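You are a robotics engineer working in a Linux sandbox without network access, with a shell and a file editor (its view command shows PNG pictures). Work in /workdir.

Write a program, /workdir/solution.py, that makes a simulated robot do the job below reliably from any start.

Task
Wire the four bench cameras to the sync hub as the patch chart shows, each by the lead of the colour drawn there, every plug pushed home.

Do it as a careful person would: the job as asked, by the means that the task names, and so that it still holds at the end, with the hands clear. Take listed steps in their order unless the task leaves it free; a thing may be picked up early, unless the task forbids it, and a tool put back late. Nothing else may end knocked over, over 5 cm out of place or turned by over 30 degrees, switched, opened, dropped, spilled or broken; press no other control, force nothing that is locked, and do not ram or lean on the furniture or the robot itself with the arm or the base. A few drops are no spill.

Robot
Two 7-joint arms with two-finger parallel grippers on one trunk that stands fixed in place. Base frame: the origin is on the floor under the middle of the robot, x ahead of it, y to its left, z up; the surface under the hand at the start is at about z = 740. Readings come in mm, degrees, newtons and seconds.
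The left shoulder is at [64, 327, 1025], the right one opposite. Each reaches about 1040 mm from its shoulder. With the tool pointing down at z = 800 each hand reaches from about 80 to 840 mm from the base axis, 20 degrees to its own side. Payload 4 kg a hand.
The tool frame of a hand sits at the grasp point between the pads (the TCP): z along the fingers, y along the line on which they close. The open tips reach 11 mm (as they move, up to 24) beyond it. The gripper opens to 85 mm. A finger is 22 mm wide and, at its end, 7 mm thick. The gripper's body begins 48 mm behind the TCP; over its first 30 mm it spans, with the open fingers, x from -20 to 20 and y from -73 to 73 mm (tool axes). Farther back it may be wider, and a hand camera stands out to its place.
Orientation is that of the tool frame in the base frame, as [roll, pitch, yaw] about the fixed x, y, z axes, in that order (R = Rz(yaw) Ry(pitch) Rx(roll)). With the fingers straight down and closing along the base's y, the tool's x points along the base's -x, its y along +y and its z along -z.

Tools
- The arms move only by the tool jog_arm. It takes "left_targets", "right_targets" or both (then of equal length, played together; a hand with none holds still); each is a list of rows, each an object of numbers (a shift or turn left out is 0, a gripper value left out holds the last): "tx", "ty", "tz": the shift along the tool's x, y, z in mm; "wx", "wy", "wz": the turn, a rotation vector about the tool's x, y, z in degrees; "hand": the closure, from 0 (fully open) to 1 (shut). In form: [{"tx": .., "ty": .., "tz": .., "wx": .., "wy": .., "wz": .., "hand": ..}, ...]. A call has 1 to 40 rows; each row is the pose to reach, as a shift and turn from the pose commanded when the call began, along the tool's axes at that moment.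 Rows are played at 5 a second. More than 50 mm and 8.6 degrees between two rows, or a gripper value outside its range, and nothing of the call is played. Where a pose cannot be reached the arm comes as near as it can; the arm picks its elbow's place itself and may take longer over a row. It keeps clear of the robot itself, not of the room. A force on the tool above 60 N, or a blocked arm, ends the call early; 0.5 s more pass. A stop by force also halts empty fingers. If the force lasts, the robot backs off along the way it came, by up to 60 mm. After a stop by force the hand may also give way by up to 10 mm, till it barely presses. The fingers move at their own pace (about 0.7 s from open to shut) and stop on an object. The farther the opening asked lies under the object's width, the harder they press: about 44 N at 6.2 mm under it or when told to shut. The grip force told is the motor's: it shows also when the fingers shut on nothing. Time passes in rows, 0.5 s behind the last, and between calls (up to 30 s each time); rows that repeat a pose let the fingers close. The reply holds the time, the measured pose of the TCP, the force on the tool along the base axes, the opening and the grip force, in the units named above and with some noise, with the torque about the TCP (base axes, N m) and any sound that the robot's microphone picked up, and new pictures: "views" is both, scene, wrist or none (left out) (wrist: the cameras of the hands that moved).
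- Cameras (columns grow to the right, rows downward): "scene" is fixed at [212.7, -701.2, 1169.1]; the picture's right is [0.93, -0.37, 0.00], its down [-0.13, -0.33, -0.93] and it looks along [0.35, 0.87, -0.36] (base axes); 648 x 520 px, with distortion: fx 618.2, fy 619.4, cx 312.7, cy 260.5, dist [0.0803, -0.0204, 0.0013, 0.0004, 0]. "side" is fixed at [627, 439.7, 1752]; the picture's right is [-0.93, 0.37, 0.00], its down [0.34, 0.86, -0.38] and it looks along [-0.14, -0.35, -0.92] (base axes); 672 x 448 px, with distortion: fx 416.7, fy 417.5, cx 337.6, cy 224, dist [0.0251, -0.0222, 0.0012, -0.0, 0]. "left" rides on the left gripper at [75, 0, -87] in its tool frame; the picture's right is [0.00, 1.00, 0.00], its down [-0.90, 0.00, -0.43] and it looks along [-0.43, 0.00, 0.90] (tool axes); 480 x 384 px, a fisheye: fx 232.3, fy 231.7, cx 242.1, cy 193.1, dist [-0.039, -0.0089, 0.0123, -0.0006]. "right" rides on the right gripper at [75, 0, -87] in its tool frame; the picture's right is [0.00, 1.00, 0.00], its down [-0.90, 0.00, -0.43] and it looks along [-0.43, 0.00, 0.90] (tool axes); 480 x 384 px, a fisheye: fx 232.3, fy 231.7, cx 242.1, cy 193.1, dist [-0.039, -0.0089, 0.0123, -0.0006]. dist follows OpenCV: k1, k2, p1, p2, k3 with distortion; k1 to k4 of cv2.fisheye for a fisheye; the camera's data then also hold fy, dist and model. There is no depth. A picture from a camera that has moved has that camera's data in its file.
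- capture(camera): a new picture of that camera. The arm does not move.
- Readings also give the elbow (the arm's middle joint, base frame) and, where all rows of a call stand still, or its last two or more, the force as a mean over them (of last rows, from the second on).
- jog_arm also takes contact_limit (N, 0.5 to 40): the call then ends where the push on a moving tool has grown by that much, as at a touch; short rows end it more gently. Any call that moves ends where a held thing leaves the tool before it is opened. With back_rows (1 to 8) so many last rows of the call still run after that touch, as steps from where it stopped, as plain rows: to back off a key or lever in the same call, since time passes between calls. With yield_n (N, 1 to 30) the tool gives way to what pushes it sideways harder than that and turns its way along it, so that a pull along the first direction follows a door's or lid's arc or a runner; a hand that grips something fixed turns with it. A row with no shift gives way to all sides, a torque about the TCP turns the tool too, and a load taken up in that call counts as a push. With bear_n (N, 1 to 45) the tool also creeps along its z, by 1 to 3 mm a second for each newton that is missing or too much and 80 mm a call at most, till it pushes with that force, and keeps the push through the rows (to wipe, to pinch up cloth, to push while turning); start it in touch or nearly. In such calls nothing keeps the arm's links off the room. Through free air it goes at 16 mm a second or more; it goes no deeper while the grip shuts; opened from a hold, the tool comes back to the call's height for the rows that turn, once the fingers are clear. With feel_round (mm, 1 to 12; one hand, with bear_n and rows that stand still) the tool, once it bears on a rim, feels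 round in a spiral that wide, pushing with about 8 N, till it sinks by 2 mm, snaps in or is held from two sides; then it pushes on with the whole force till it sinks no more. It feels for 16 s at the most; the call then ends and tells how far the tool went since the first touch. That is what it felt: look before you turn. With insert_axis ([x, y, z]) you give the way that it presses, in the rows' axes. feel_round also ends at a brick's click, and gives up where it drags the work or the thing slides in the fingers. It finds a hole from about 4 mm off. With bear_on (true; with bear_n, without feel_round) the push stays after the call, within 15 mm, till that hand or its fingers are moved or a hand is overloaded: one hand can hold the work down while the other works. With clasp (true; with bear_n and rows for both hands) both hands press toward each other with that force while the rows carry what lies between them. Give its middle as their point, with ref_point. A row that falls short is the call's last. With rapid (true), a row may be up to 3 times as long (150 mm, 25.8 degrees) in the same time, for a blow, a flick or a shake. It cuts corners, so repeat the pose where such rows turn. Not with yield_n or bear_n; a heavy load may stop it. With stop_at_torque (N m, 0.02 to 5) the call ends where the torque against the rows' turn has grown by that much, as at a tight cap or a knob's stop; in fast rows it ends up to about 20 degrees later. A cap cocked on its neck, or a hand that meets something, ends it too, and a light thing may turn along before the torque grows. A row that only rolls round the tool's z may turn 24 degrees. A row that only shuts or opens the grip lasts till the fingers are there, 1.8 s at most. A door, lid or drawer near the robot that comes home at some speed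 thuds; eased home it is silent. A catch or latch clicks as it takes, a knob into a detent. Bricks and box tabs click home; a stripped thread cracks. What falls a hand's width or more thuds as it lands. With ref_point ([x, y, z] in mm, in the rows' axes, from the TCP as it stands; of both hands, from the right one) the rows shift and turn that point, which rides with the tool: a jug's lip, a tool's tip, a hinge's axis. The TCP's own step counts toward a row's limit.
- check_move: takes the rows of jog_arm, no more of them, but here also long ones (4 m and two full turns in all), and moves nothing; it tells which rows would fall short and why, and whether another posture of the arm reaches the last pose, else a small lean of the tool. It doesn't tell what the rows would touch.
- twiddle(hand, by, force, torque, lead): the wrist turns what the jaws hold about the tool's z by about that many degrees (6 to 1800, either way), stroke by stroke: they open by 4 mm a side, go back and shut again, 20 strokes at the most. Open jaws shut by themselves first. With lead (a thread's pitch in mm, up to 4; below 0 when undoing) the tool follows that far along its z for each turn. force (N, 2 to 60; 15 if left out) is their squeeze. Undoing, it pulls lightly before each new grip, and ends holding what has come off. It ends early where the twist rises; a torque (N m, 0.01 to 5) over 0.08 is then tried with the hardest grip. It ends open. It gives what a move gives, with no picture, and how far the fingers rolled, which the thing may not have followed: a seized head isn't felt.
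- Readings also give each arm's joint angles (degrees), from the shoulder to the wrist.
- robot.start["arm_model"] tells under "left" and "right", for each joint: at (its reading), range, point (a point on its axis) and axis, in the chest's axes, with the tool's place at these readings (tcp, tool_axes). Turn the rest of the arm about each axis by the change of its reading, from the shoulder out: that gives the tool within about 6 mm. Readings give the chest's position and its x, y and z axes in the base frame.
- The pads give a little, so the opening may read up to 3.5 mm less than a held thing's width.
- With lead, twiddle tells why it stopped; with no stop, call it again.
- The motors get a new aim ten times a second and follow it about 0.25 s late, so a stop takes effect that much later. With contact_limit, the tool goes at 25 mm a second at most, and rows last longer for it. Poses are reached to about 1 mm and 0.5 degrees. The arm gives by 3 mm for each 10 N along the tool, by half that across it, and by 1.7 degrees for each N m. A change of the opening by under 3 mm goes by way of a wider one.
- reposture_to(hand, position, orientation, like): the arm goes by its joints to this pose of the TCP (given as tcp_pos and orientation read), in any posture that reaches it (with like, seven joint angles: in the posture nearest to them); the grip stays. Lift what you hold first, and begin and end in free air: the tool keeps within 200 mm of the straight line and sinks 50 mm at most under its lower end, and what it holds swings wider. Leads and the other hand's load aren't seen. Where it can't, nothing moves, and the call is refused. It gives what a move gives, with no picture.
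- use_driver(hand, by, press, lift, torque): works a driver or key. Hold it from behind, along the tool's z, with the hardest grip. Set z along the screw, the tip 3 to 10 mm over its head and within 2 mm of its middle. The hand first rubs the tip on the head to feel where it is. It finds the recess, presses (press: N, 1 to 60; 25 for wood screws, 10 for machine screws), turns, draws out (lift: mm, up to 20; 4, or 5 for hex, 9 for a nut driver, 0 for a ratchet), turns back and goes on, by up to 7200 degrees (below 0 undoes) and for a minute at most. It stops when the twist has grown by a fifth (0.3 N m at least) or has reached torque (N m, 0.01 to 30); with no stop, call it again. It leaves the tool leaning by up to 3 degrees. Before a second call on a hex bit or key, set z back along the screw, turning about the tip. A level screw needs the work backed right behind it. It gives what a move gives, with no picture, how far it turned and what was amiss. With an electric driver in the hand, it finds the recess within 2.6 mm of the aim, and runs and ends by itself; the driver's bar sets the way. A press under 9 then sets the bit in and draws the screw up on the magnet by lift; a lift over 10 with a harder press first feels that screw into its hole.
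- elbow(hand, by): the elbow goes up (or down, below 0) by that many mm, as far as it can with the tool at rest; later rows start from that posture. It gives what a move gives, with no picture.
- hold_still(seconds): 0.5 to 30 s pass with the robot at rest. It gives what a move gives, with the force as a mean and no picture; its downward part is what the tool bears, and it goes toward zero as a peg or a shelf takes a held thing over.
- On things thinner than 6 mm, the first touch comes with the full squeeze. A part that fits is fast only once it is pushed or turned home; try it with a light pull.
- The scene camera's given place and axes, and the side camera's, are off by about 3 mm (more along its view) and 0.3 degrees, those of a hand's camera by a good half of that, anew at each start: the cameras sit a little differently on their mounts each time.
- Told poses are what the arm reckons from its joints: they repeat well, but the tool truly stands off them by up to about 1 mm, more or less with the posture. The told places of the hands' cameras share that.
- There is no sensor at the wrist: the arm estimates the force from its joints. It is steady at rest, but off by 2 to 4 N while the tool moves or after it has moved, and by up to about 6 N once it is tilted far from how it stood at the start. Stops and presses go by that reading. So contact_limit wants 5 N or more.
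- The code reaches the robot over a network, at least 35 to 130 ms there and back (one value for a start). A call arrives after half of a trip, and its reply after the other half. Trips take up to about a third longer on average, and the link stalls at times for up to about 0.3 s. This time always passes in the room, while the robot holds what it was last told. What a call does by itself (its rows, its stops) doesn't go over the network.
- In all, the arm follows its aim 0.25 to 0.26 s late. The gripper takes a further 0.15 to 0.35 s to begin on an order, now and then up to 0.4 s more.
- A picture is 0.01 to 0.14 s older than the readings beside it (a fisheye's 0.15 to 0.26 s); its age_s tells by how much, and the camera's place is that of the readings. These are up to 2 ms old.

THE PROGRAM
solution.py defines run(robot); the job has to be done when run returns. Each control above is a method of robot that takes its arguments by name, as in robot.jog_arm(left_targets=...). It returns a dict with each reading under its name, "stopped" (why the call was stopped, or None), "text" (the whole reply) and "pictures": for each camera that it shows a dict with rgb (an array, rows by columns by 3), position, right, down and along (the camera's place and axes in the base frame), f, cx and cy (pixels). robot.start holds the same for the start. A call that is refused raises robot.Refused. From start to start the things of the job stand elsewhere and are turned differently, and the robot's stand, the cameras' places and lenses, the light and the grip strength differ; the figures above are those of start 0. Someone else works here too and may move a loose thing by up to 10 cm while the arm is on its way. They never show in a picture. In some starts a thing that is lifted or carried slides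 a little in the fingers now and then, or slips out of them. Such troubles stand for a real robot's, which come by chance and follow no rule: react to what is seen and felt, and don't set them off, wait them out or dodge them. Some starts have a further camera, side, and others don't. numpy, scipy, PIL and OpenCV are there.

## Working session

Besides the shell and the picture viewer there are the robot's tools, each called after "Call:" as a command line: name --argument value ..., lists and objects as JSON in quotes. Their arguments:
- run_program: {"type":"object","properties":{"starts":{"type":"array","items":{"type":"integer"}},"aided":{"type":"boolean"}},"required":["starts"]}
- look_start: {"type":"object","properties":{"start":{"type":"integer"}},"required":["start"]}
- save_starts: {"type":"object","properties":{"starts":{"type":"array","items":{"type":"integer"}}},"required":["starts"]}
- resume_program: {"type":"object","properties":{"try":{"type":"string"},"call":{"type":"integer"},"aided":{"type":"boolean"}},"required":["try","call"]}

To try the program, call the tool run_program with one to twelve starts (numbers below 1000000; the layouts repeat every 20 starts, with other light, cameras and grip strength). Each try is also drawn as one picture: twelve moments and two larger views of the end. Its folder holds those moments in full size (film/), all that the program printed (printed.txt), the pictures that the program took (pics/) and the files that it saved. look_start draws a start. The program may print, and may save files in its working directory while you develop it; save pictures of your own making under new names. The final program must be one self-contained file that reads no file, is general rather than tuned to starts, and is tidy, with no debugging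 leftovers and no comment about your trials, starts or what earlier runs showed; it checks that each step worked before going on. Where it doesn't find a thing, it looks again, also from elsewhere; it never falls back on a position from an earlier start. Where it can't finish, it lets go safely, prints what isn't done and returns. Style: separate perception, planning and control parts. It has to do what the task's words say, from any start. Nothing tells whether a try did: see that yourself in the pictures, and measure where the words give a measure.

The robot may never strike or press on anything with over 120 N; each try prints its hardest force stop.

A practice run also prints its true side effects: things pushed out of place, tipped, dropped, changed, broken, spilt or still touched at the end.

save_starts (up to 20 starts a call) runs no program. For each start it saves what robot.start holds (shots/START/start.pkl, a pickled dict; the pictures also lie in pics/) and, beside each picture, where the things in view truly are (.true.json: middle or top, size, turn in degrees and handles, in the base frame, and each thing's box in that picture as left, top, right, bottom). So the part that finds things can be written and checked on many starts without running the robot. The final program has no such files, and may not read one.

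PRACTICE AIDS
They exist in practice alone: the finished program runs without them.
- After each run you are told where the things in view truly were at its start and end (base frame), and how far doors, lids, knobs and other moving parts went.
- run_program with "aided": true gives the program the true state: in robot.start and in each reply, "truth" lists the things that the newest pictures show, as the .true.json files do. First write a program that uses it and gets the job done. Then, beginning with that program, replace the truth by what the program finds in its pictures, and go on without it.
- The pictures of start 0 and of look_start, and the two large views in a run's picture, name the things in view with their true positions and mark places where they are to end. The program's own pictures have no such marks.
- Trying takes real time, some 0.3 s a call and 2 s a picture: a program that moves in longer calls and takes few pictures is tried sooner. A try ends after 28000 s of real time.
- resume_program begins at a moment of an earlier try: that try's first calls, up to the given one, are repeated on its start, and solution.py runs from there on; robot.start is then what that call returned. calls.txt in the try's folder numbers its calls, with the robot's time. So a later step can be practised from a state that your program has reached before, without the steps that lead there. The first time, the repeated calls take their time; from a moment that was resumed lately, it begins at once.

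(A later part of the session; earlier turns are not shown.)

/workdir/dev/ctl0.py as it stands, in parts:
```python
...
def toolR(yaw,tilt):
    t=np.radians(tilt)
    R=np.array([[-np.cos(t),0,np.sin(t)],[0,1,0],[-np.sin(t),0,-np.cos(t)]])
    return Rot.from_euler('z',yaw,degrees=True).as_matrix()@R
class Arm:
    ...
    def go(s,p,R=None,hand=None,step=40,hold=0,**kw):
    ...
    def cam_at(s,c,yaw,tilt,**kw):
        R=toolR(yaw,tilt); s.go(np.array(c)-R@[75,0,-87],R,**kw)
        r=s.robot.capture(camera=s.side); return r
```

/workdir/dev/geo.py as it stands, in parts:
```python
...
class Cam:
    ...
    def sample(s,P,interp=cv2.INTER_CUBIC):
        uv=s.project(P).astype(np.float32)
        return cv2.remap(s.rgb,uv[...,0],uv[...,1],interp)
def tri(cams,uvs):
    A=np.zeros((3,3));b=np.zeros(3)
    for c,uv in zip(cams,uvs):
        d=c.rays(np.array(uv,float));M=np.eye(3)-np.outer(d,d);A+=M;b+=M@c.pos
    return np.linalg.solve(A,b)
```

View /workdir/view/a.png

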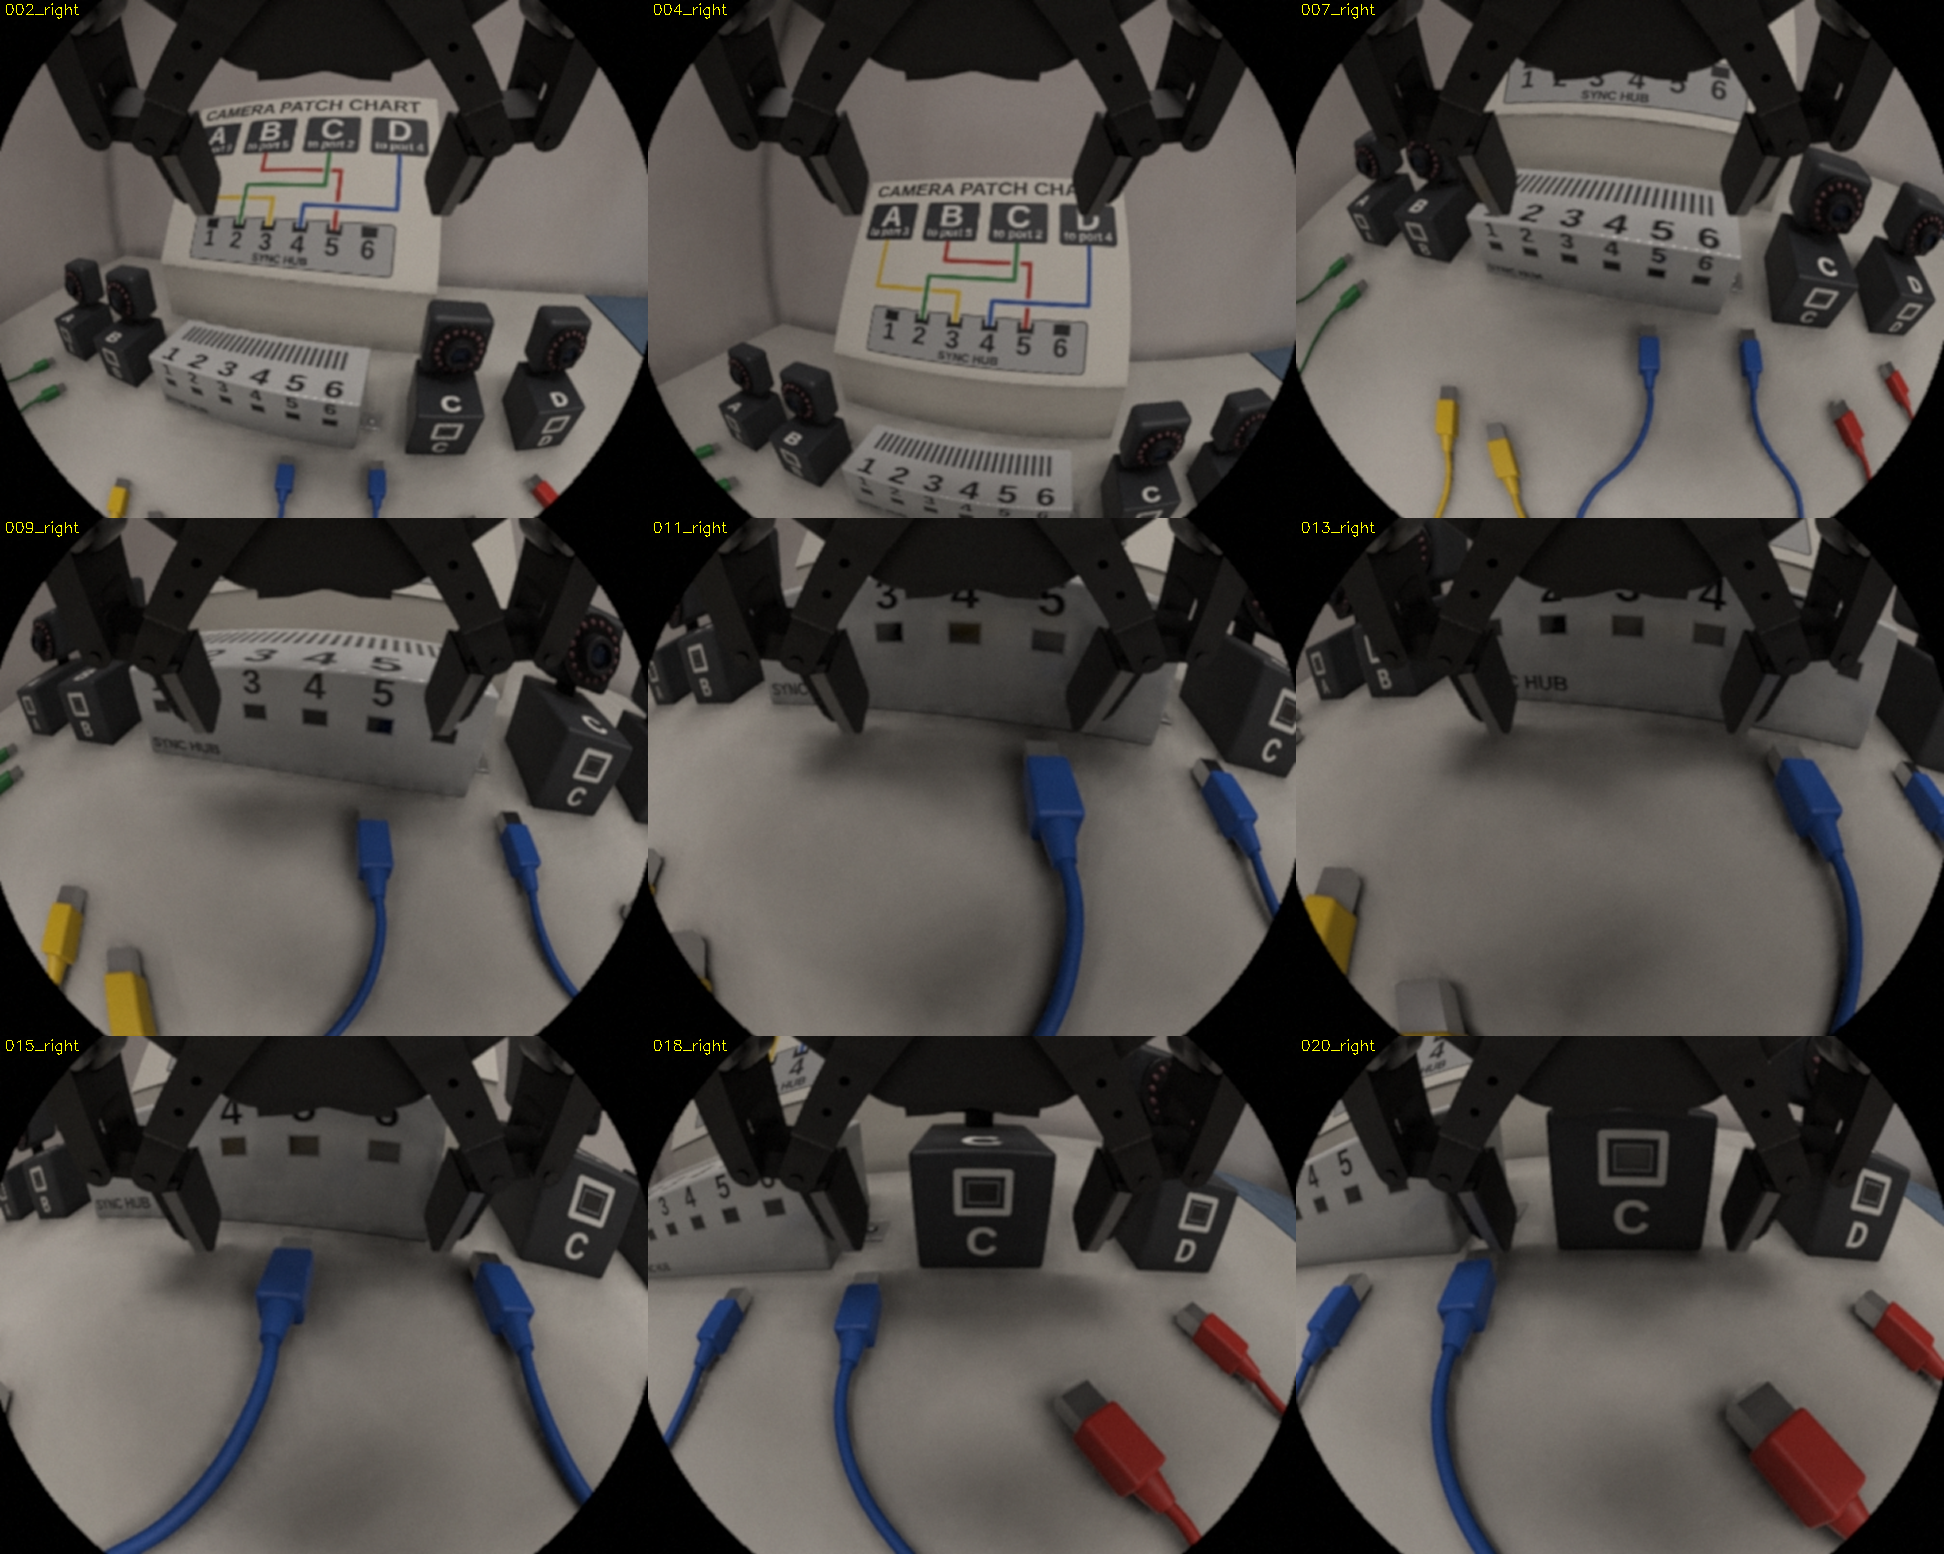

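View /workdir/view/b.png

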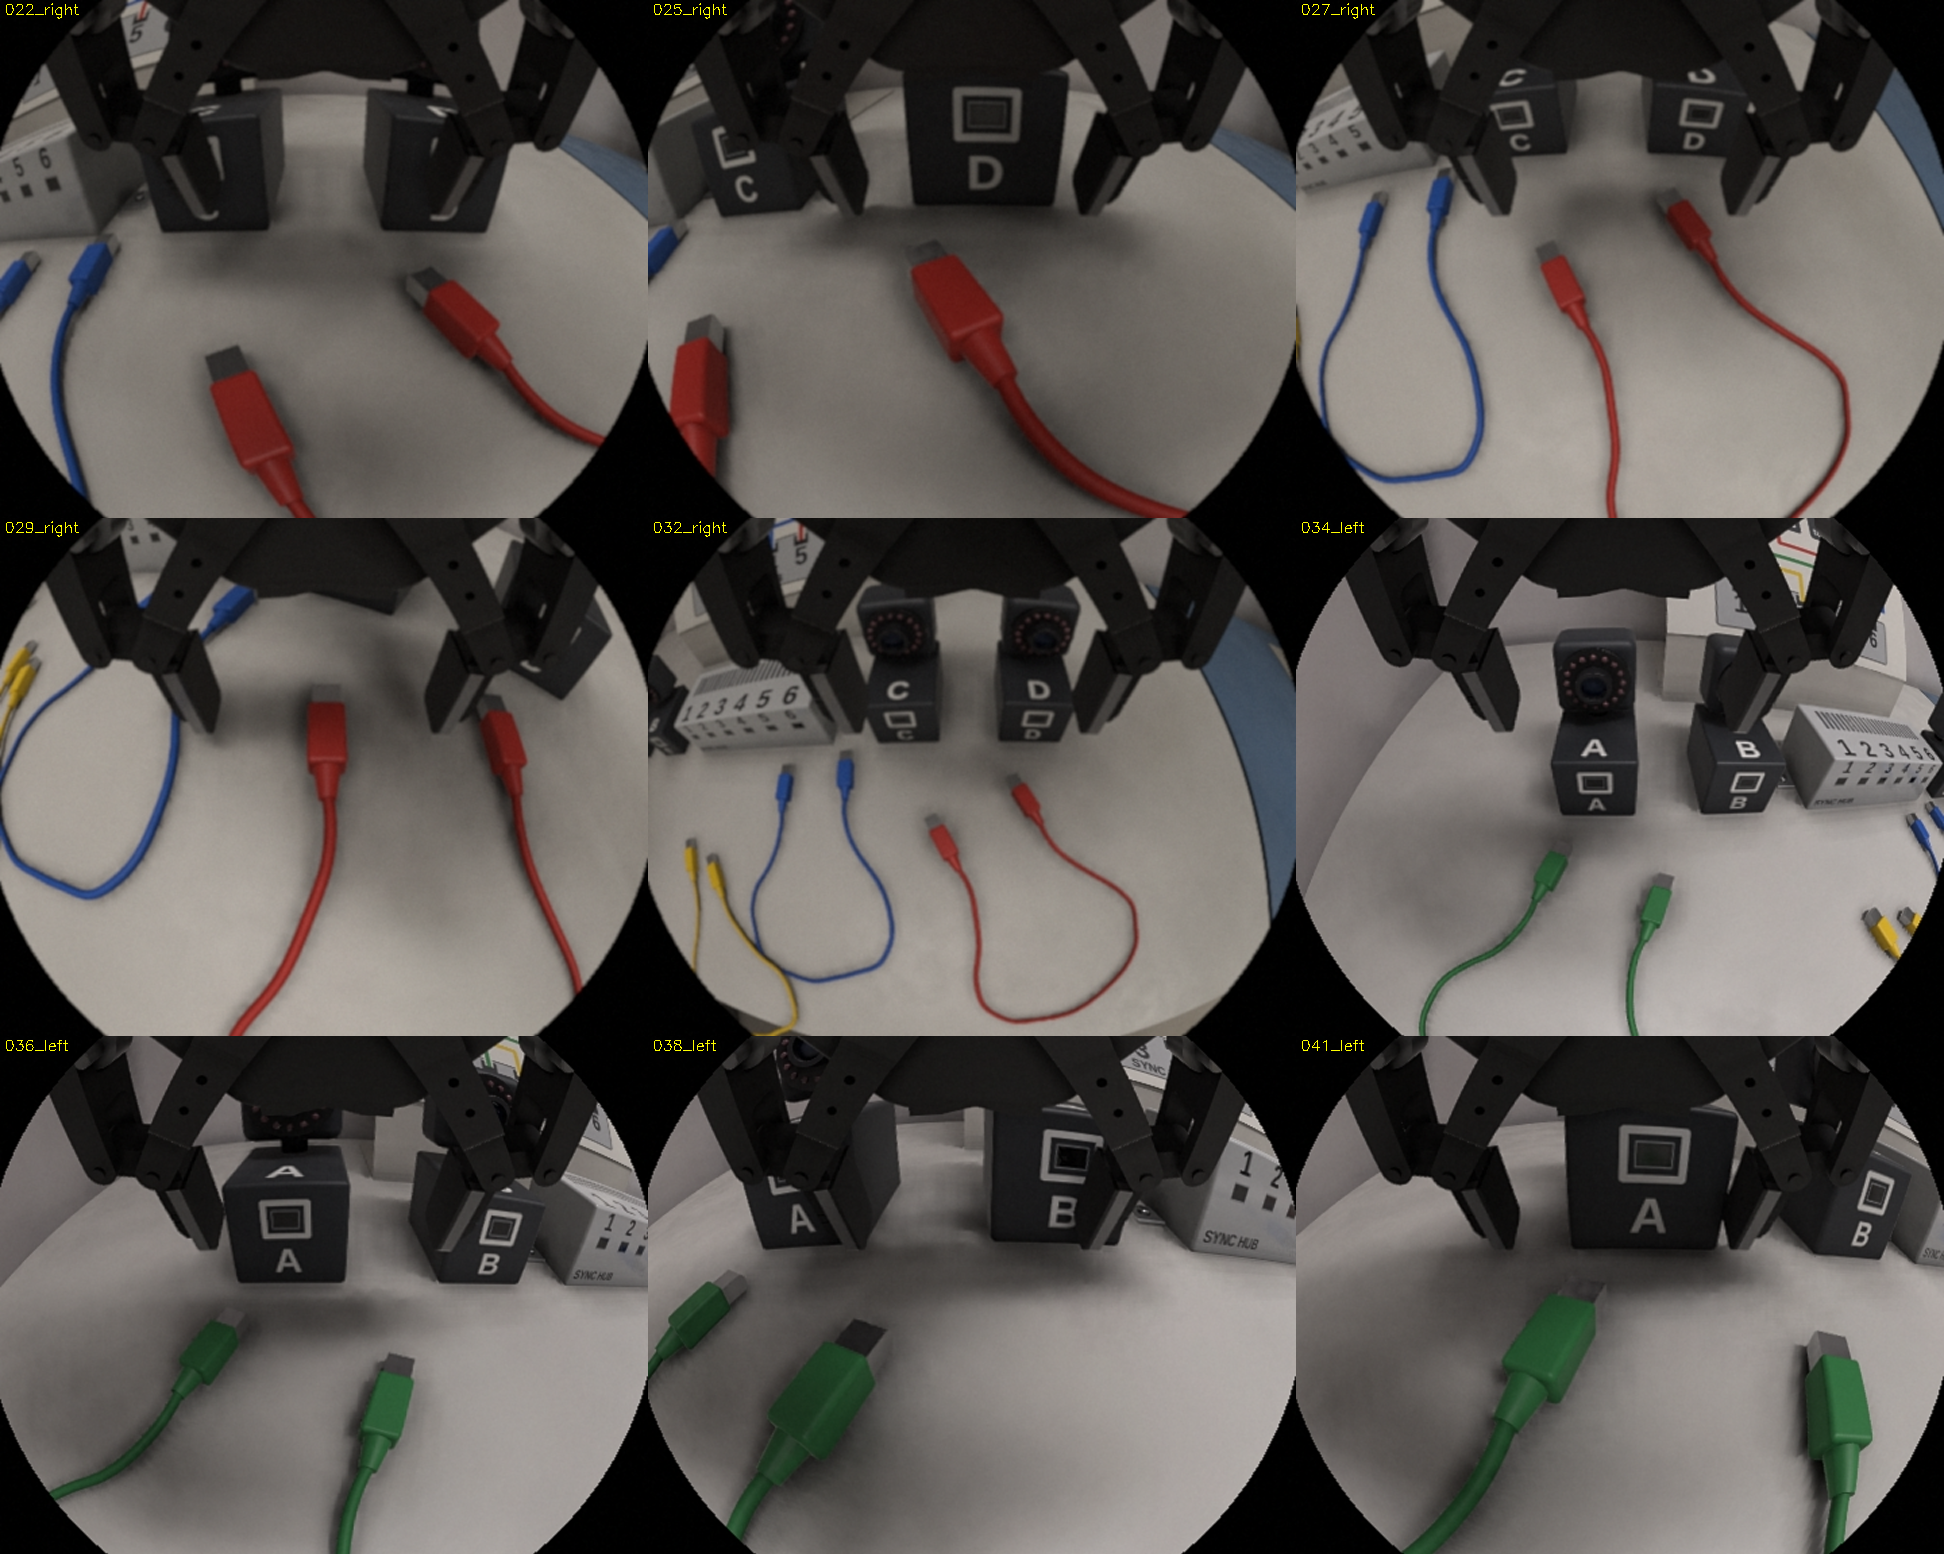

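```bash
cd /workdir; cat >> dev/geo.py <<'E'
import json,glob
def load(run,n):
    f=glob.glob(f'{run}/pics/{n:03d}_*.json' if isinstance(n,int) else f'{run}/pics/{n}.json')[0]
    p=json.load(open(f)); p['rgb']=cv2.imread(f[:-4]+'png')[...,::-1].copy(); return Cam(p)
def un(u,v,col=0,row=0,sc=1.35):
    u=(u-648*col+.5)/sc-.5; v=(v-518*row+.5)/sc-.5
    return np.array([479-u,383-v])
def plane_grid(o,eu,ev,ur,vr,res):
    u=np.arange(ur[0],ur[1],res);v=np.arange(vr[0],vr[1],res)
    return np.asarray(o,float)+u[None,:,None]*np.asarray(eu)+v[:,None,None]*np.asarray(ev)
E
python3 - <<'E'
import sys;sys.path.insert(0,'dev')
from geo import *
R='runs/002_start0'
c7,c9,c11,c13,c15,c18,c20,c2=[load(R,n) for n in (7,9,11,13,15,18,20,2)]
print('p3',tri([c7,c9,c11,c13],[un(1569,259,2,0),un(255,711,0,1),un(889,632,1,1),un(1627,626,2,1)]))
print('p4',tri([c7,c9,c11,c13,c15],[un(1611,266,2,0),un(315,717,0,1),un(964,633,1,1),un(1709,634,2,1),un(233,1146,0,2)]))
print('p5',tri([c7,c9,c11,c15],[un(1656,273,2,0),un(379,725,0,1),un(1048,641,1,1),un(304,1146,0,2)]))
print('p6',tri([c7,c15,c18],[un(1701,280,2,0),un(383,1151,0,2),un(773,1207,1,2)]))
print('C',tri([c7,c9,c15,c18,c20],[un(1820,299,2,0),un(593,766,0,1),un(591,1201,0,2),un(983,1192,1,2),un(1633,1158,2,2)]))
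E
```

```text
p3 [656.77659317  93.03845891 782.66430485]
p4 [657.05859404  59.74962656 782.66072703]
p5 [656.91995019  26.17994972 782.48106443]
p6 [658.2940425   -7.63135059 782.13441115]
C [ 658.86908055 -111.88870504  781.69051669]
```

```bash
cd /workdir; python3 - <<'E'
import sys;sys.path.insert(0,'dev')
from geo import *
R='runs/002_start0'
ims=[]
for n in (7,9,11,13,15,18):
    c=load(R,n)
    a=np.radians(1)
    G=plane_grid([657,76,782],[np.sin(a),-np.cos(a),0],[0,0,-1],(-120,120),(-35,50),.25)
    im=c.sample(G).astype(float); im=np.clip(im*1.8,0,255).astype(np.uint8)
    for x in range(0,960,40): cv2.line(im,(x,0),(x,6),(255,255,0))
    for y in range(20,340,40): cv2.line(im,(0,y),(6,y),(255,255,0))
    ims.append(im)
cv2.imwrite('view/a.png',np.vstack([np.hstack(ims[i:i+2]) for i in (0,2,4)])[...,::-1])
ims=[]
for n in (7,9,15,18,20,27):
    c=load(R,n)
    G=plane_grid([659,-112,782],[0,-1,0],[0,0,-1],(-40,40),(-30,50),.125)
    im=c.sample(G).astype(float); im=np.clip(im*1.8,0,255).astype(np.uint8)
    for x in range(0,960,80): cv2.line(im,(x,0),(x,6),(255,255,0))
    for y in range(0,640,80): cv2.line(im,(0,y),(6,y),(255,255,0))
    ims.append(im)
cv2.imwrite('view/b.png',np.vstack([np.hstack(ims[i:i+3]) for i in (0,3)])[...,::-1])
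E
```

```text
(no output)
```

View /workdir/view/a.png

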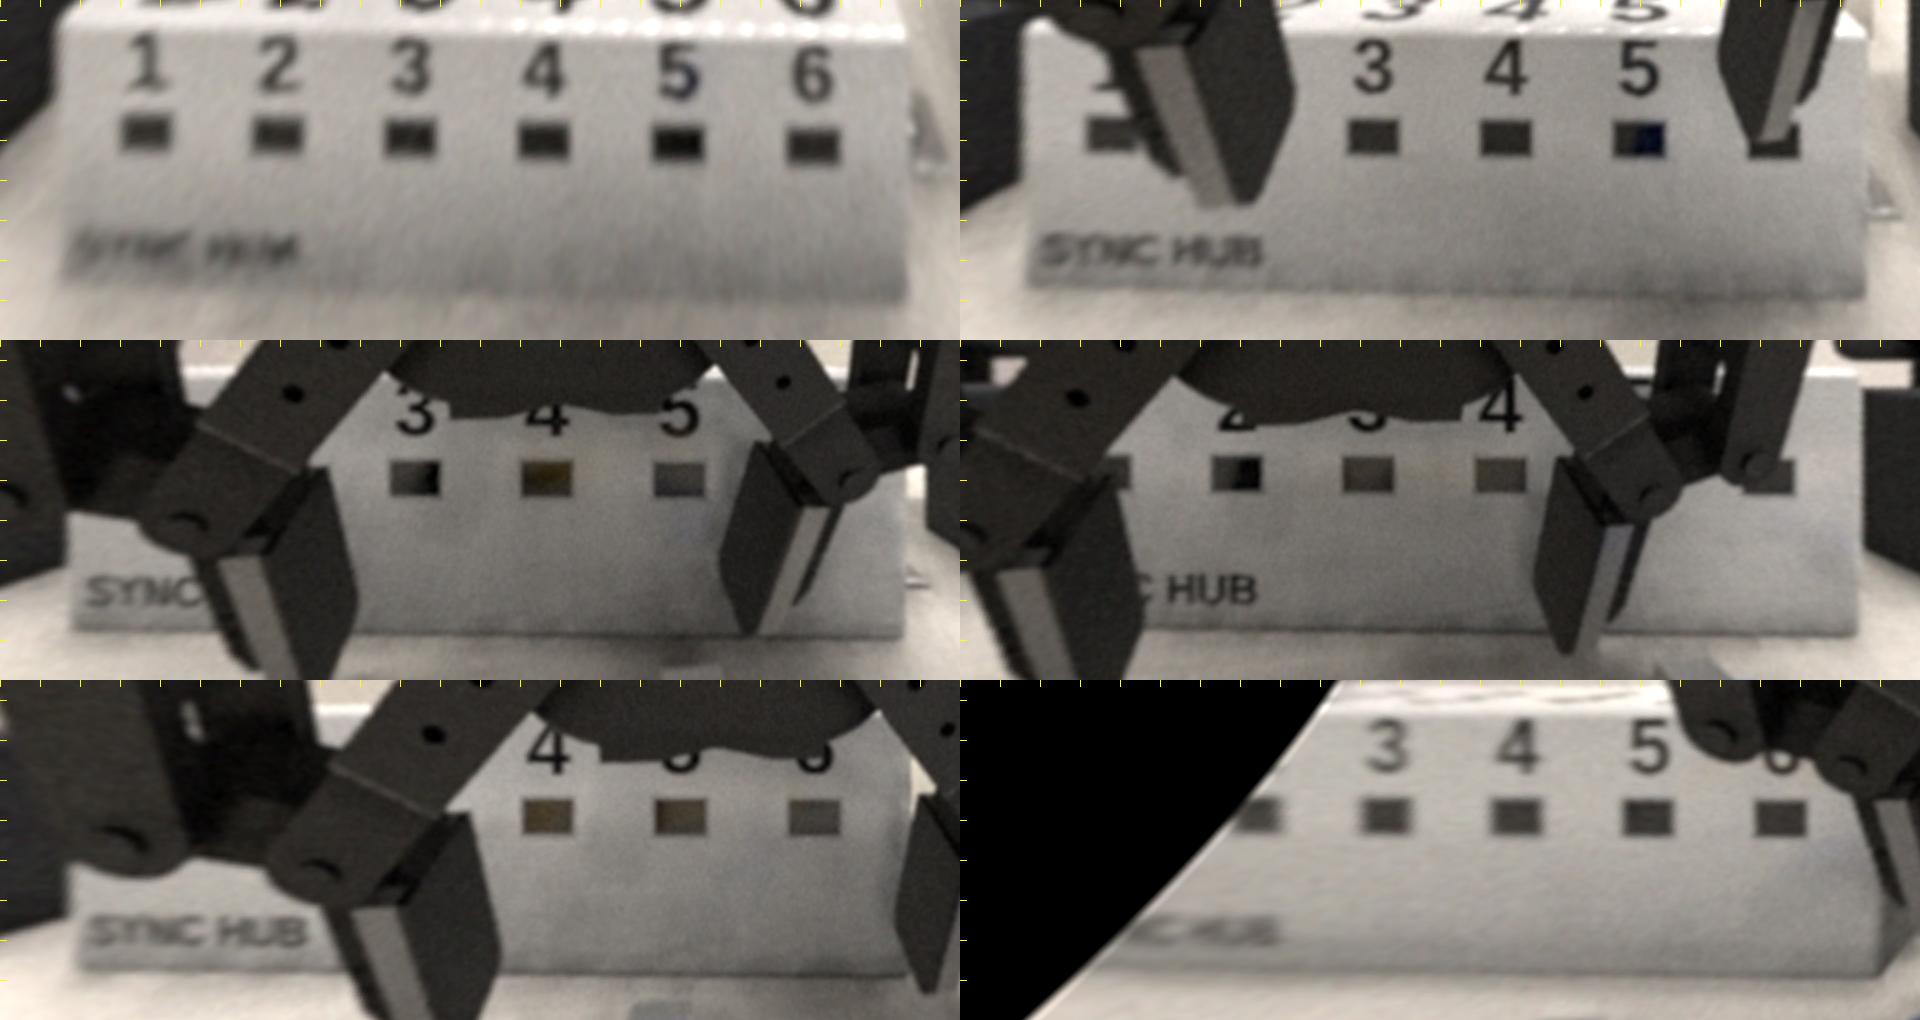

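View /workdir/view/b.png

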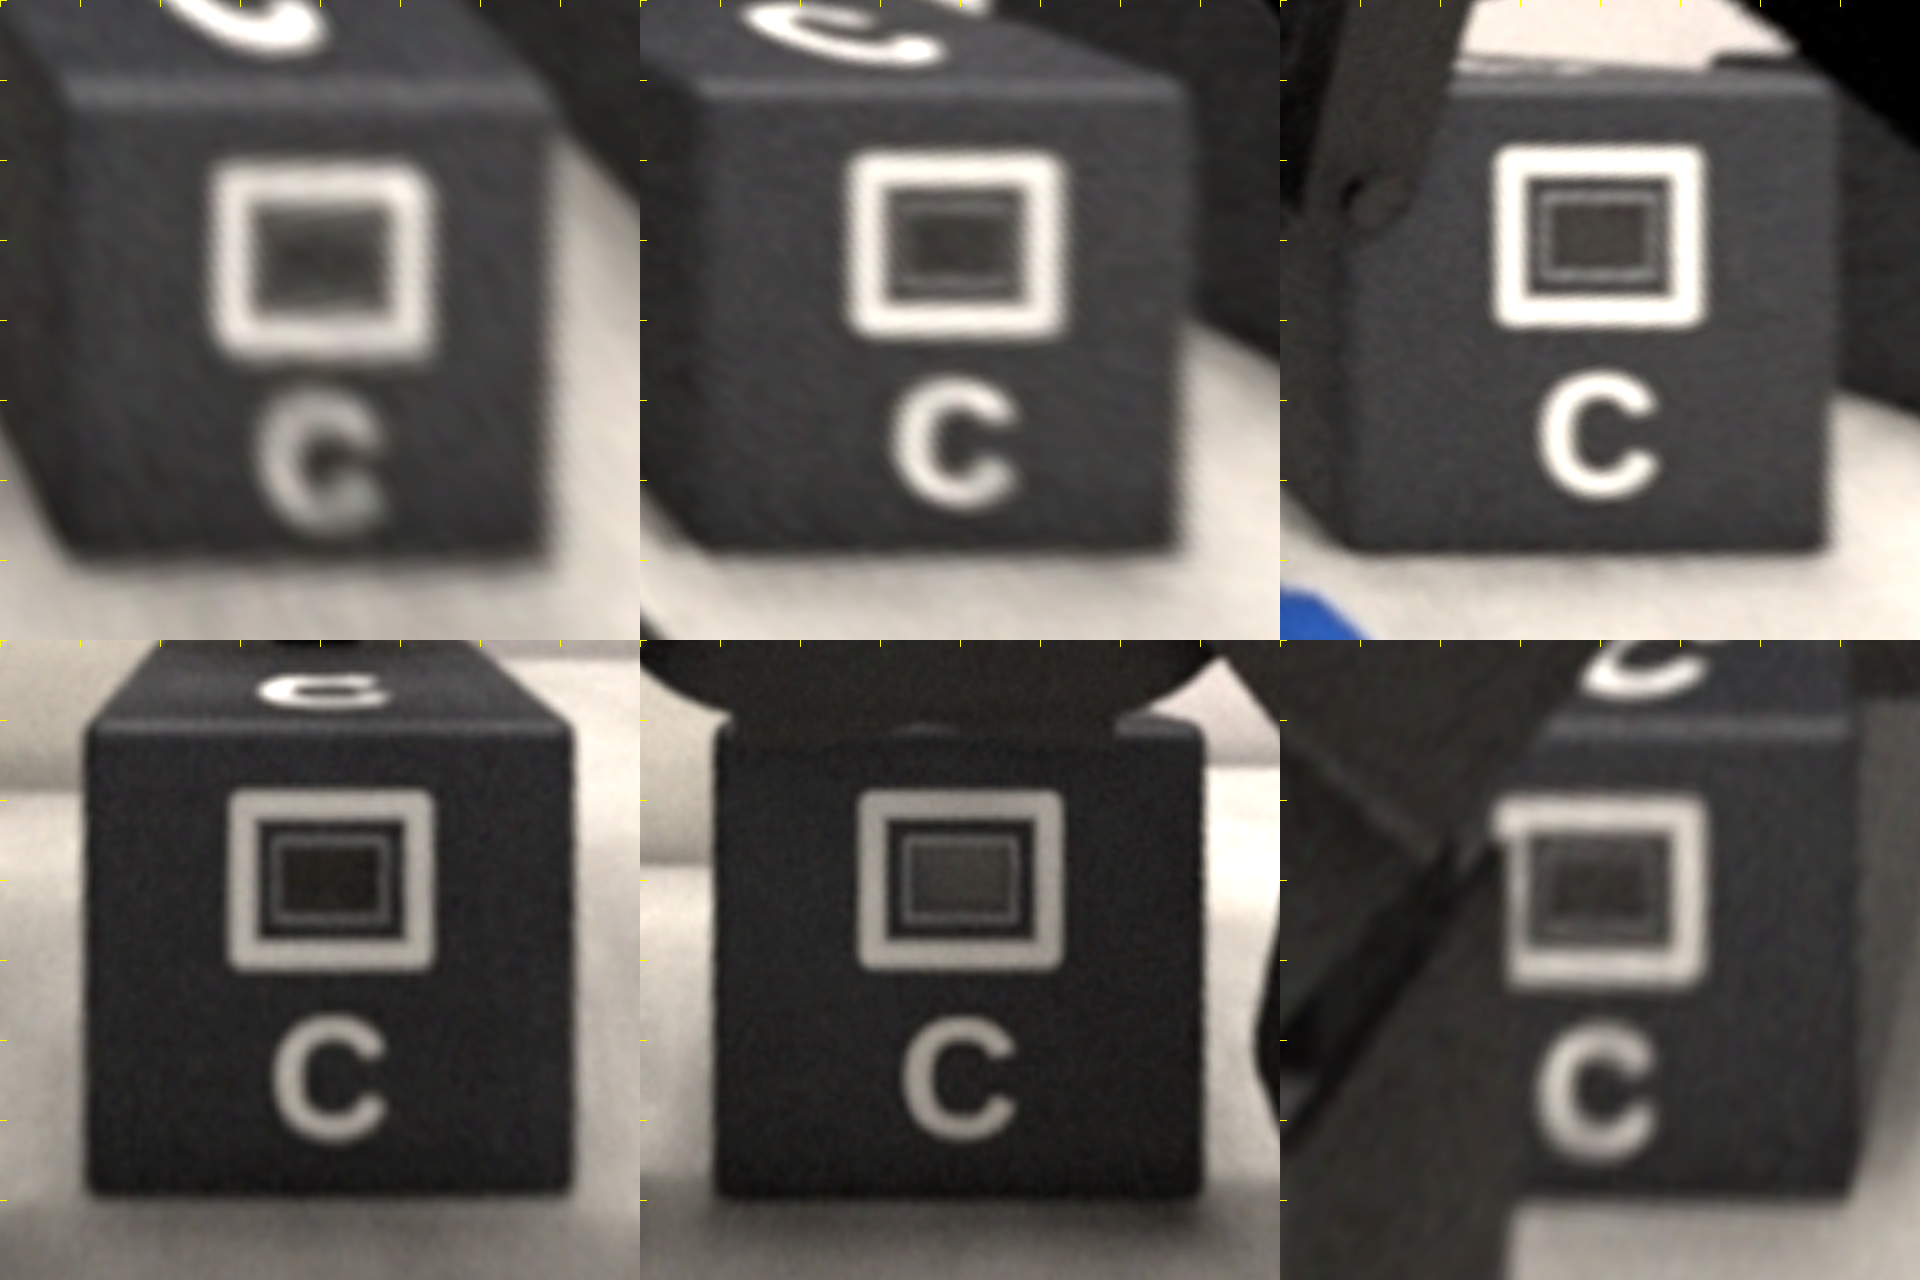

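```bash
cd /workdir; python3 - <<'E'
import sys;sys.path.insert(0,'dev')
from geo import *
R='runs/002_start0'
def ticks(im,s):
    for x in range(0,im.shape[1],s): cv2.line(im,(x,0),(x,6),(255,255,0))
    for y in range(0,im.shape[0],s): cv2.line(im,(0,y),(6,y),(255,255,0))
    return im
ims=[]
for n,z in ((29,755),(22,755),(20,755),(18,755),(27,755)):
    c=load(R,n); a=np.radians(28)
    G=plane_grid([560,-149,z],[np.sin(a),-np.cos(a),0],[-np.cos(a),-np.sin(a),0],(-19,19),(-40,50),.1)
    ims.append(ticks(np.clip(c.sample(G)*1.5,0,255).astype(np.uint8),100))
top=np.hstack(ims)
ims=[]
for n in (7,2):
    c=load(R,n)
    G=plane_grid([657,76,808],[0,-1,0],[-1,0,0],(-130,345),(-110,20),.5)
    ims.append(ticks(np.clip(c.sample(G)*1.3,0,255).astype(np.uint8),20))
cv2.imwrite('view/a.png',np.vstack([top,np.hstack(ims)])[...,::-1])
c2,c4,c7=[load(R,n) for n in (2,4,7)]
P=[tri([c2,c4],[un(*a,0,0),un(*b,1,0)]) for a,b in [((212,224),(891,315)),((370,231),(1062,329)),((429,155),(1116,245)),((248,119),(927,202)),((162,262),(835,351)),((437,292),(1130,386))]]
print(np.round(P,1))
sc=load(R,'000_scene');sd=load(R,'000_side')
print(tri([sc,sd,c2],[(421,204),(220,374),un(162,262)]))
print(tri([sc,sd],[(502,62),(66,410)]))
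E
```

```text
[[ 878.3  220.6  896.4]
 [ 869.8  -15.8  899.3]
 [ 934.9  -93.  1000.6]
 [ 931.5  179.7 1055.6]
 [ 838.9  303.5  840.9]
 [ 813.9 -103.4  847.6]]
[840.44606553 306.56693872 837.59416981]
[ 997.93766029  308.81291347 1092.36486588]
```

View /workdir/view/a.png

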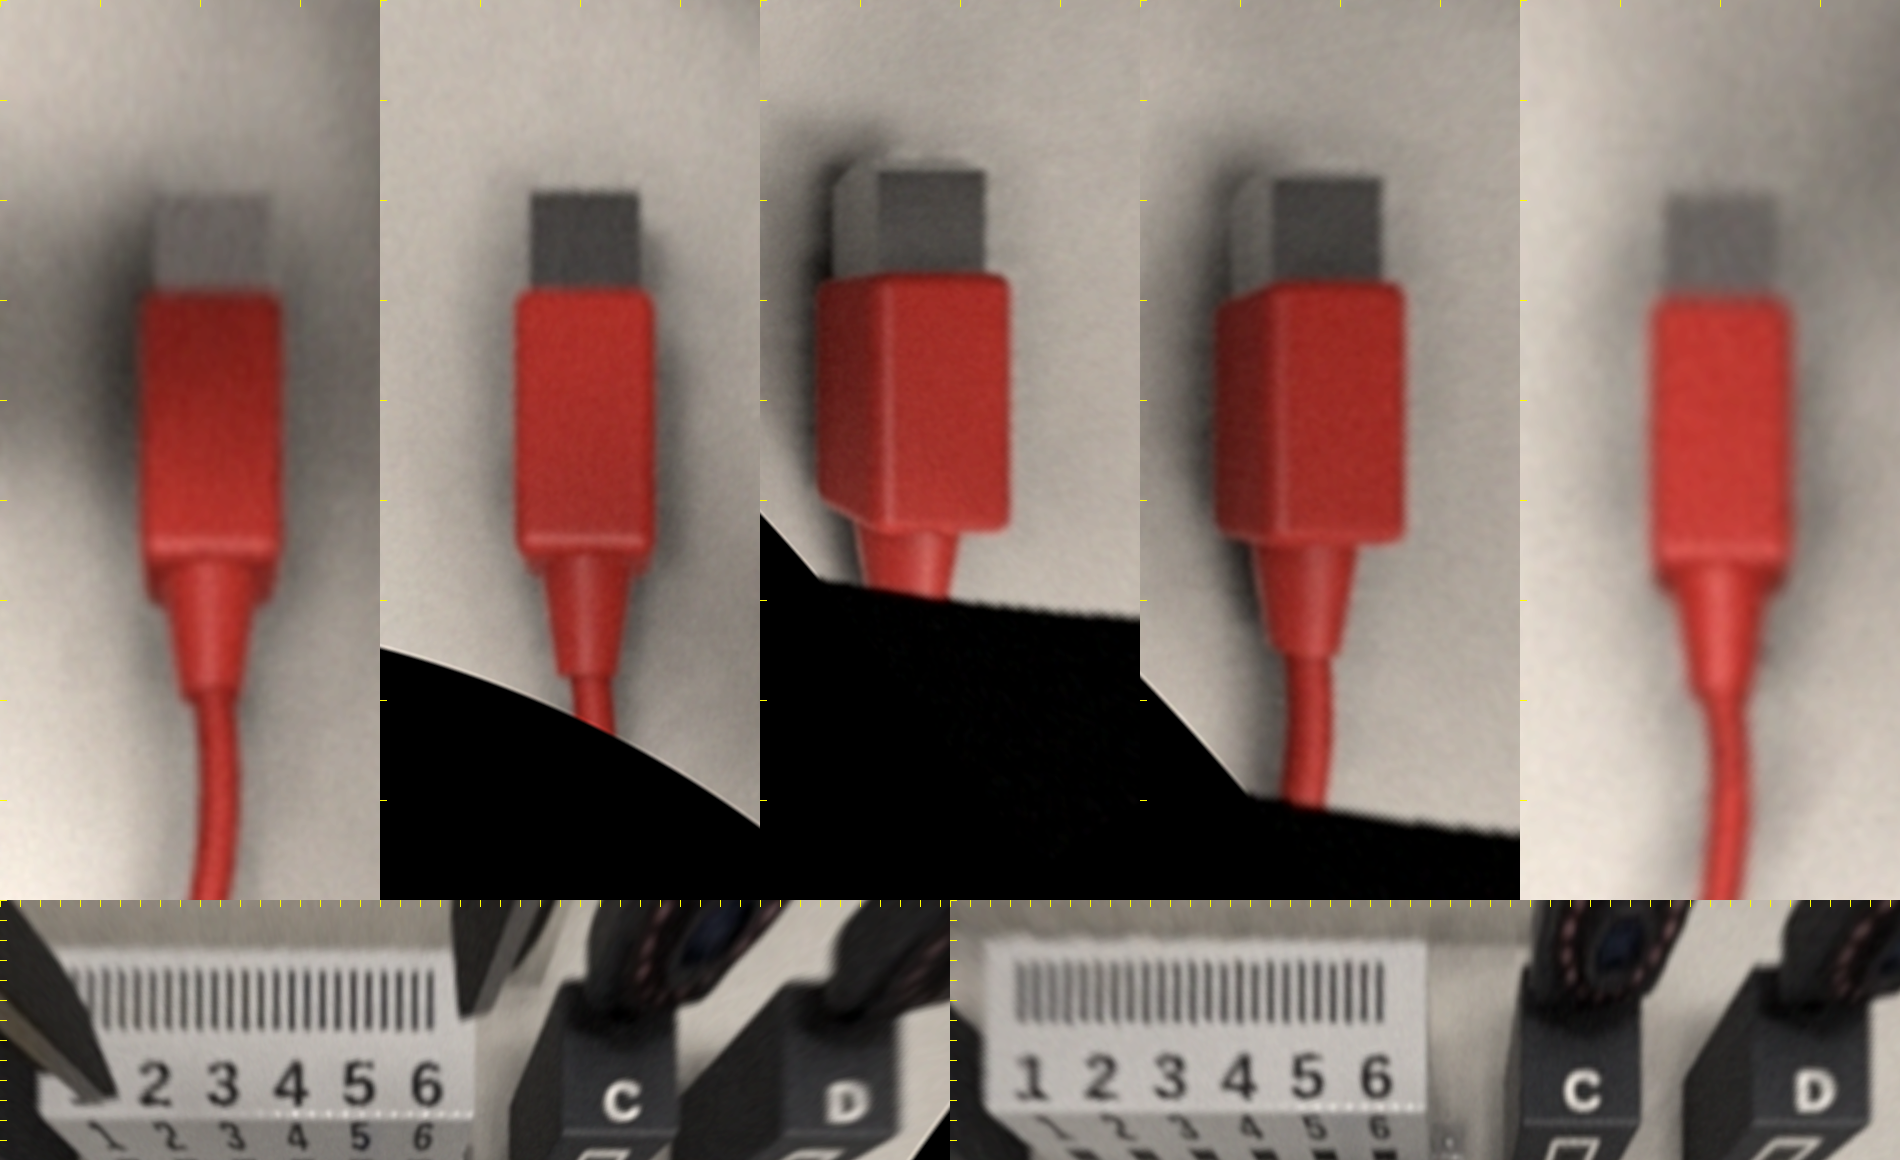

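```bash
cd /workdir; sed -i 's/R=toolR(yaw,tilt); s.go(np.array(c)-R@\[75,0,-87\],R,\*\*kw)/R=toolR(yaw,tilt); s.go(np.array(c)-R@[75,0,-87],R,hold=3,**kw)/' dev/ctl0.py
cat dev/ctl0.py > solution.py; cat >> solution.py <<'E'
def look(A,target,yaw,tilt,back,up,side=0,**kw):
    a=np.radians(yaw); f=np.array([np.cos(a),np.sin(a),0]); l=np.array([-f[1],f[0],0])
    return A.cam_at(np.array(target)-back*f+side*l+[0,0,up],yaw,tilt,**kw)
def run(robot):
    L=Arm(robot,'left');R=Arm(robot,'right')
    R.cam_at([560,100,1050],0,45)
    R.cam_at([620,100,1050],0,40)
    R.cam_at([620,0,1020],15,40)
    R.cam_at([450,0,1000],0,20)
    H=[657,76,780];C=[659,-112,780];A=[668,385,780]
    look(R,H,0,20,190,160)
    for yaw,tilt,back,up,side in [(0,20,140,80,0),(0,20,140,80,40),(0,20,140,80,-40),(0,20,170,70,0),(25,20,165,80,0),(-25,20,165,80,0),(0,35,160,60,0),(0,5,140,140,0)]:
        look(R,H,yaw,tilt,back,up,side)
    for yaw,tilt,back,up,side in [(0,20,160,120,0),(0,20,140,80,0),(0,20,140,80,25),(0,20,140,80,-25),(0,20,170,70,0),(25,20,165,80,0),(-25,20,165,80,0),(0,35,160,60,0),(0,5,140,140,0)]:
        look(R,C,yaw,tilt,back,up,side)
    R.go([480,-230,800],toolR(0,0),hand=1.0,hold=3); robot.capture(camera='right')
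    R.go([480,-230,775],hold=1)
    R.go([480,-230,750],step=1,contact_limit=6); robot.capture(camera='scene'); robot.capture(camera='right')
    R.go([480,-230,790],toolR(0,20),hand=0.82,hold=3); robot.capture(camera='scene'); robot.capture(camera='right')
    R.go([480,-230,775],hold=1)
    R.go([480,-230,750],step=1,contact_limit=6); robot.capture(camera='scene'); robot.capture(camera='right')
    for h in (0.75,0.7,0.6,0.5,0.3):
        R.go([480,-230,790],hand=h,hold=5);robot.capture(camera='right')
    R.go([450,-230,950],hand=0)
    look(L,A,0,20,190,160)
    for yaw,tilt,back,up,side in [(0,20,140,80,0),(0,20,140,80,25),(0,20,140,80,-25),(0,20,170,70,0),(25,20,165,80,0),(-25,20,165,80,0),(0,35,160,60,0),(0,5,140,140,0)]:
        look(L,A,yaw,tilt,back,up,side)
    look(L,H,0,20,190,160)
    for yaw,tilt,back,up,side in [(0,20,140,80,0),(0,20,140,80,40),(0,20,140,80,-40),(0,20,170,70,0),(25,20,165,80,0),(-25,20,165,80,0),(0,35,160,60,0),(0,5,140,140,0)]:
        look(L,H,yaw,tilt,back,up,side)
E
```

```text
(no output)
```

Call:
run_program --starts '[0]'

```text
start 0: the program ran to its end; ended at 108 s after 104 calls; force stops 0; side effects: none; picture: runs/003_start0/film.png
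truly, at the start (base frame, mm): yellow patch lead middle [402.0, 71.0, 744.0]; yellow plug middle [516.0, 150.0, 746.0], turned -67.0 degrees; yellow plug middle [506.0, 99.0, 747.0], turned -55.0 degrees; red patch lead middle [470.0, -242.0, 743.0]; red plug middle [560.0, -149.0, 746.0], turned -62.0 degrees; red plug middle [598.0, -219.0, 746.0], turned -62.0 degrees; green patch lead middle [475.0, 428.0, 743.0]; green plug middle [604.0, 422.0, 746.0], turned -111.0 degrees; green plug middle [576.0, 347.0, 746.0], turned -111.0 degrees; blue patch lead middle [493.0, -32.0, 743.0]; blue plug middle [610.0, 23.0, 746.0], turned -79.0 degrees; blue plug middle [620.0, -56.0, 746.0], turned -83.0 degrees
truly, at the end (base frame, mm): yellow patch lead middle [402.0, 71.0, 744.0]; yellow plug middle [516.0, 150.0, 746.0], turned -67.0 degrees; yellow plug middle [506.0, 99.0, 747.0], turned -55.0 degrees; red patch lead middle [470.0, -242.0, 743.0]; red plug middle [560.0, -149.0, 746.0], turned -62.0 degrees; red plug middle [598.0, -219.0, 746.0], turned -62.0 degrees; green patch lead middle [475.0, 428.0, 743.0]; green plug middle [604.0, 422.0, 746.0], turned -111.0 degrees; green plug middle [576.0, 347.0, 746.0], turned -111.0 degrees; blue patch lead middle [493.0, -32.0, 743.0]; blue plug middle [610.0, 23.0, 746.0], turned -79.0 degrees; blue plug middle [620.0, -56.0, 746.0], turned -83.0 degrees; patch chart middle [935.0, 103.0, 918.0], turned -92.0 degrees
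, 102.5, 88.0, 59.9, 127.8]
left t 79.6 want [628.2 360.  803.9] err [ 0.07  0.6  -0.2 ] [-0.09  0.1   0.07] F [-2.5, -0.4, -1.1] w 85.2 0.0 None [134.1, -68.3, 104.1, 103.7, 89.2, 60.7, 120.5]
left t 81.3 want [598.2 385.  793.9] err [-0.33  0.   -0.1 ] [-0.09  0.1   0.07] F [-1.8, -0.2, 1.4] w 85.2 0.1 None [129.0, -68.2, 104.4, 109.6, 91.5, 59.0, 119.2]
left t 83.3 want [609.3 357.6 803.9] err [-0.    0.17  0.  ] [-0.21 -0.21 -0.  ] F [-0.7, 2.5, -2.3] w 85.2 0.1 None [139.9, -64.9, 107.6, 106.0, 90.8, 66.4, 88.6]
left t 86.0 want [609.3 412.4 803.9] err [-0.5  -0.17 -0.2 ] [-0.04  0.13  0.17] F [-2.3, -0.3, -0.6] w 85.2 0.0 None [121.7, -78.0, 93.1, 102.4, 85.6, 65.6, 159.8]
left t 88.2 want [619.3 385.  811.8] err [-0.34  0.1  -0.05] [-0.08 -0.1   0.14] F [-2.1, 0.1, -1.5] w 85.2 0.1 None [124.4, -84.8, 89.2, 120.1, 117.8, 74.0, 110.2]
left t 90.2 want [610.3 385.  839.9] err [-0.2   0.4   0.13] [ 0.1  -0.1   0.21] F [1.6, 1.0, -2.7] w 85.2 0.0 None [135.9, -77.7, 86.4, 88.2, 81.5, 90.4, 135.0]
left t 93.1 want [567.2  76.  883.9] err [0.17 0.1  0.1 ] [ 0.09 -0.1   0.03] F [-2.1, 1.1, -0.9] w 85.2 0.1 None [169.5, -68.9, 89.6, 97.6, 89.2, 86.8, 92.2]
left t 95.0 want [617.2  76.  803.9] err [-0.03  0.3  -0.4 ] [ 0.09 -0.1   0.03] F [-1.2, 0.0, -1.4] w 85.2 0.1 None [170.5, -77.4, 96.0, 92.2, 97.7, 81.2, 95.9]
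left t 96.4 want [617.2 116.  803.9] err [-0.03  0.3  -0.2 ] [ 0.09 -0.1   0.13] F [-1.8, 0.8, 0.2] w 85.2 0.1 None [165.0, -76.9, 95.7, 96.3, 97.5, 80.1, 97.1]
left t 98.1 want [617.2  36.  803.9] err [0.57 3.2  0.2 ] [-0.28  0.1   0.1 ] F [-1.5, 0.3, -0.9] w 85.2 0.0 None [175.2, -79.6, 93.8, 87.8, 99.2, 84.0, 95.9]
left t 99.8 want [587.2  76.  793.9] err [ 0.37  2.9  -0.2 ] [-0.38  0.1   0.06] F [0.3, 0.6, -0.9] w 85.2 0.0 None [169.4, -79.3, 94.1, 98.4, 99.9, 83.4, 90.8]
left t 101.1 want [598.3  48.6 803.9] err [-4.7  14.57 -4.2 ] [ -0.39  -0.03 -10.24] F [-1.3, 0.0, -0.7] w 85.2 0.0 None [175.3, -81.0, 92.1, 91.6, 100.6, 91.4, 78.4]
left t 103.8 want [598.3 103.4 803.9] err [ 5.2  14.23 -4.3 ] [-2.100e-01  1.000e-02 -1.027e+01] F [-0.2, -2.7, -1.7] w 85.2 0.1 None [156.5, -84.0, 87.3, 100.3, 97.0, 76.5, 136.9]
left t 105.8 want [608.3  76.  811.8] err [-0.04 12.2  -4.55] [ -0.25  -0.08 -10.47] F [-1.6, -0.1, 0.0] w 85.2 0.0 None [164.0, -85.1, 90.6, 111.8, 120.7, 85.2, 92.4]
left t 107.9 want [599.3  76.  839.9] err [ 0.4  14.4  -4.27] [ -0.41  -0.06 -10.34] F [-1.7, 0.2, -2.1] w 85.2 0.0 None [170.0, -81.0, 84.0, 79.5, 86.5, 94.6, 120.2]
```

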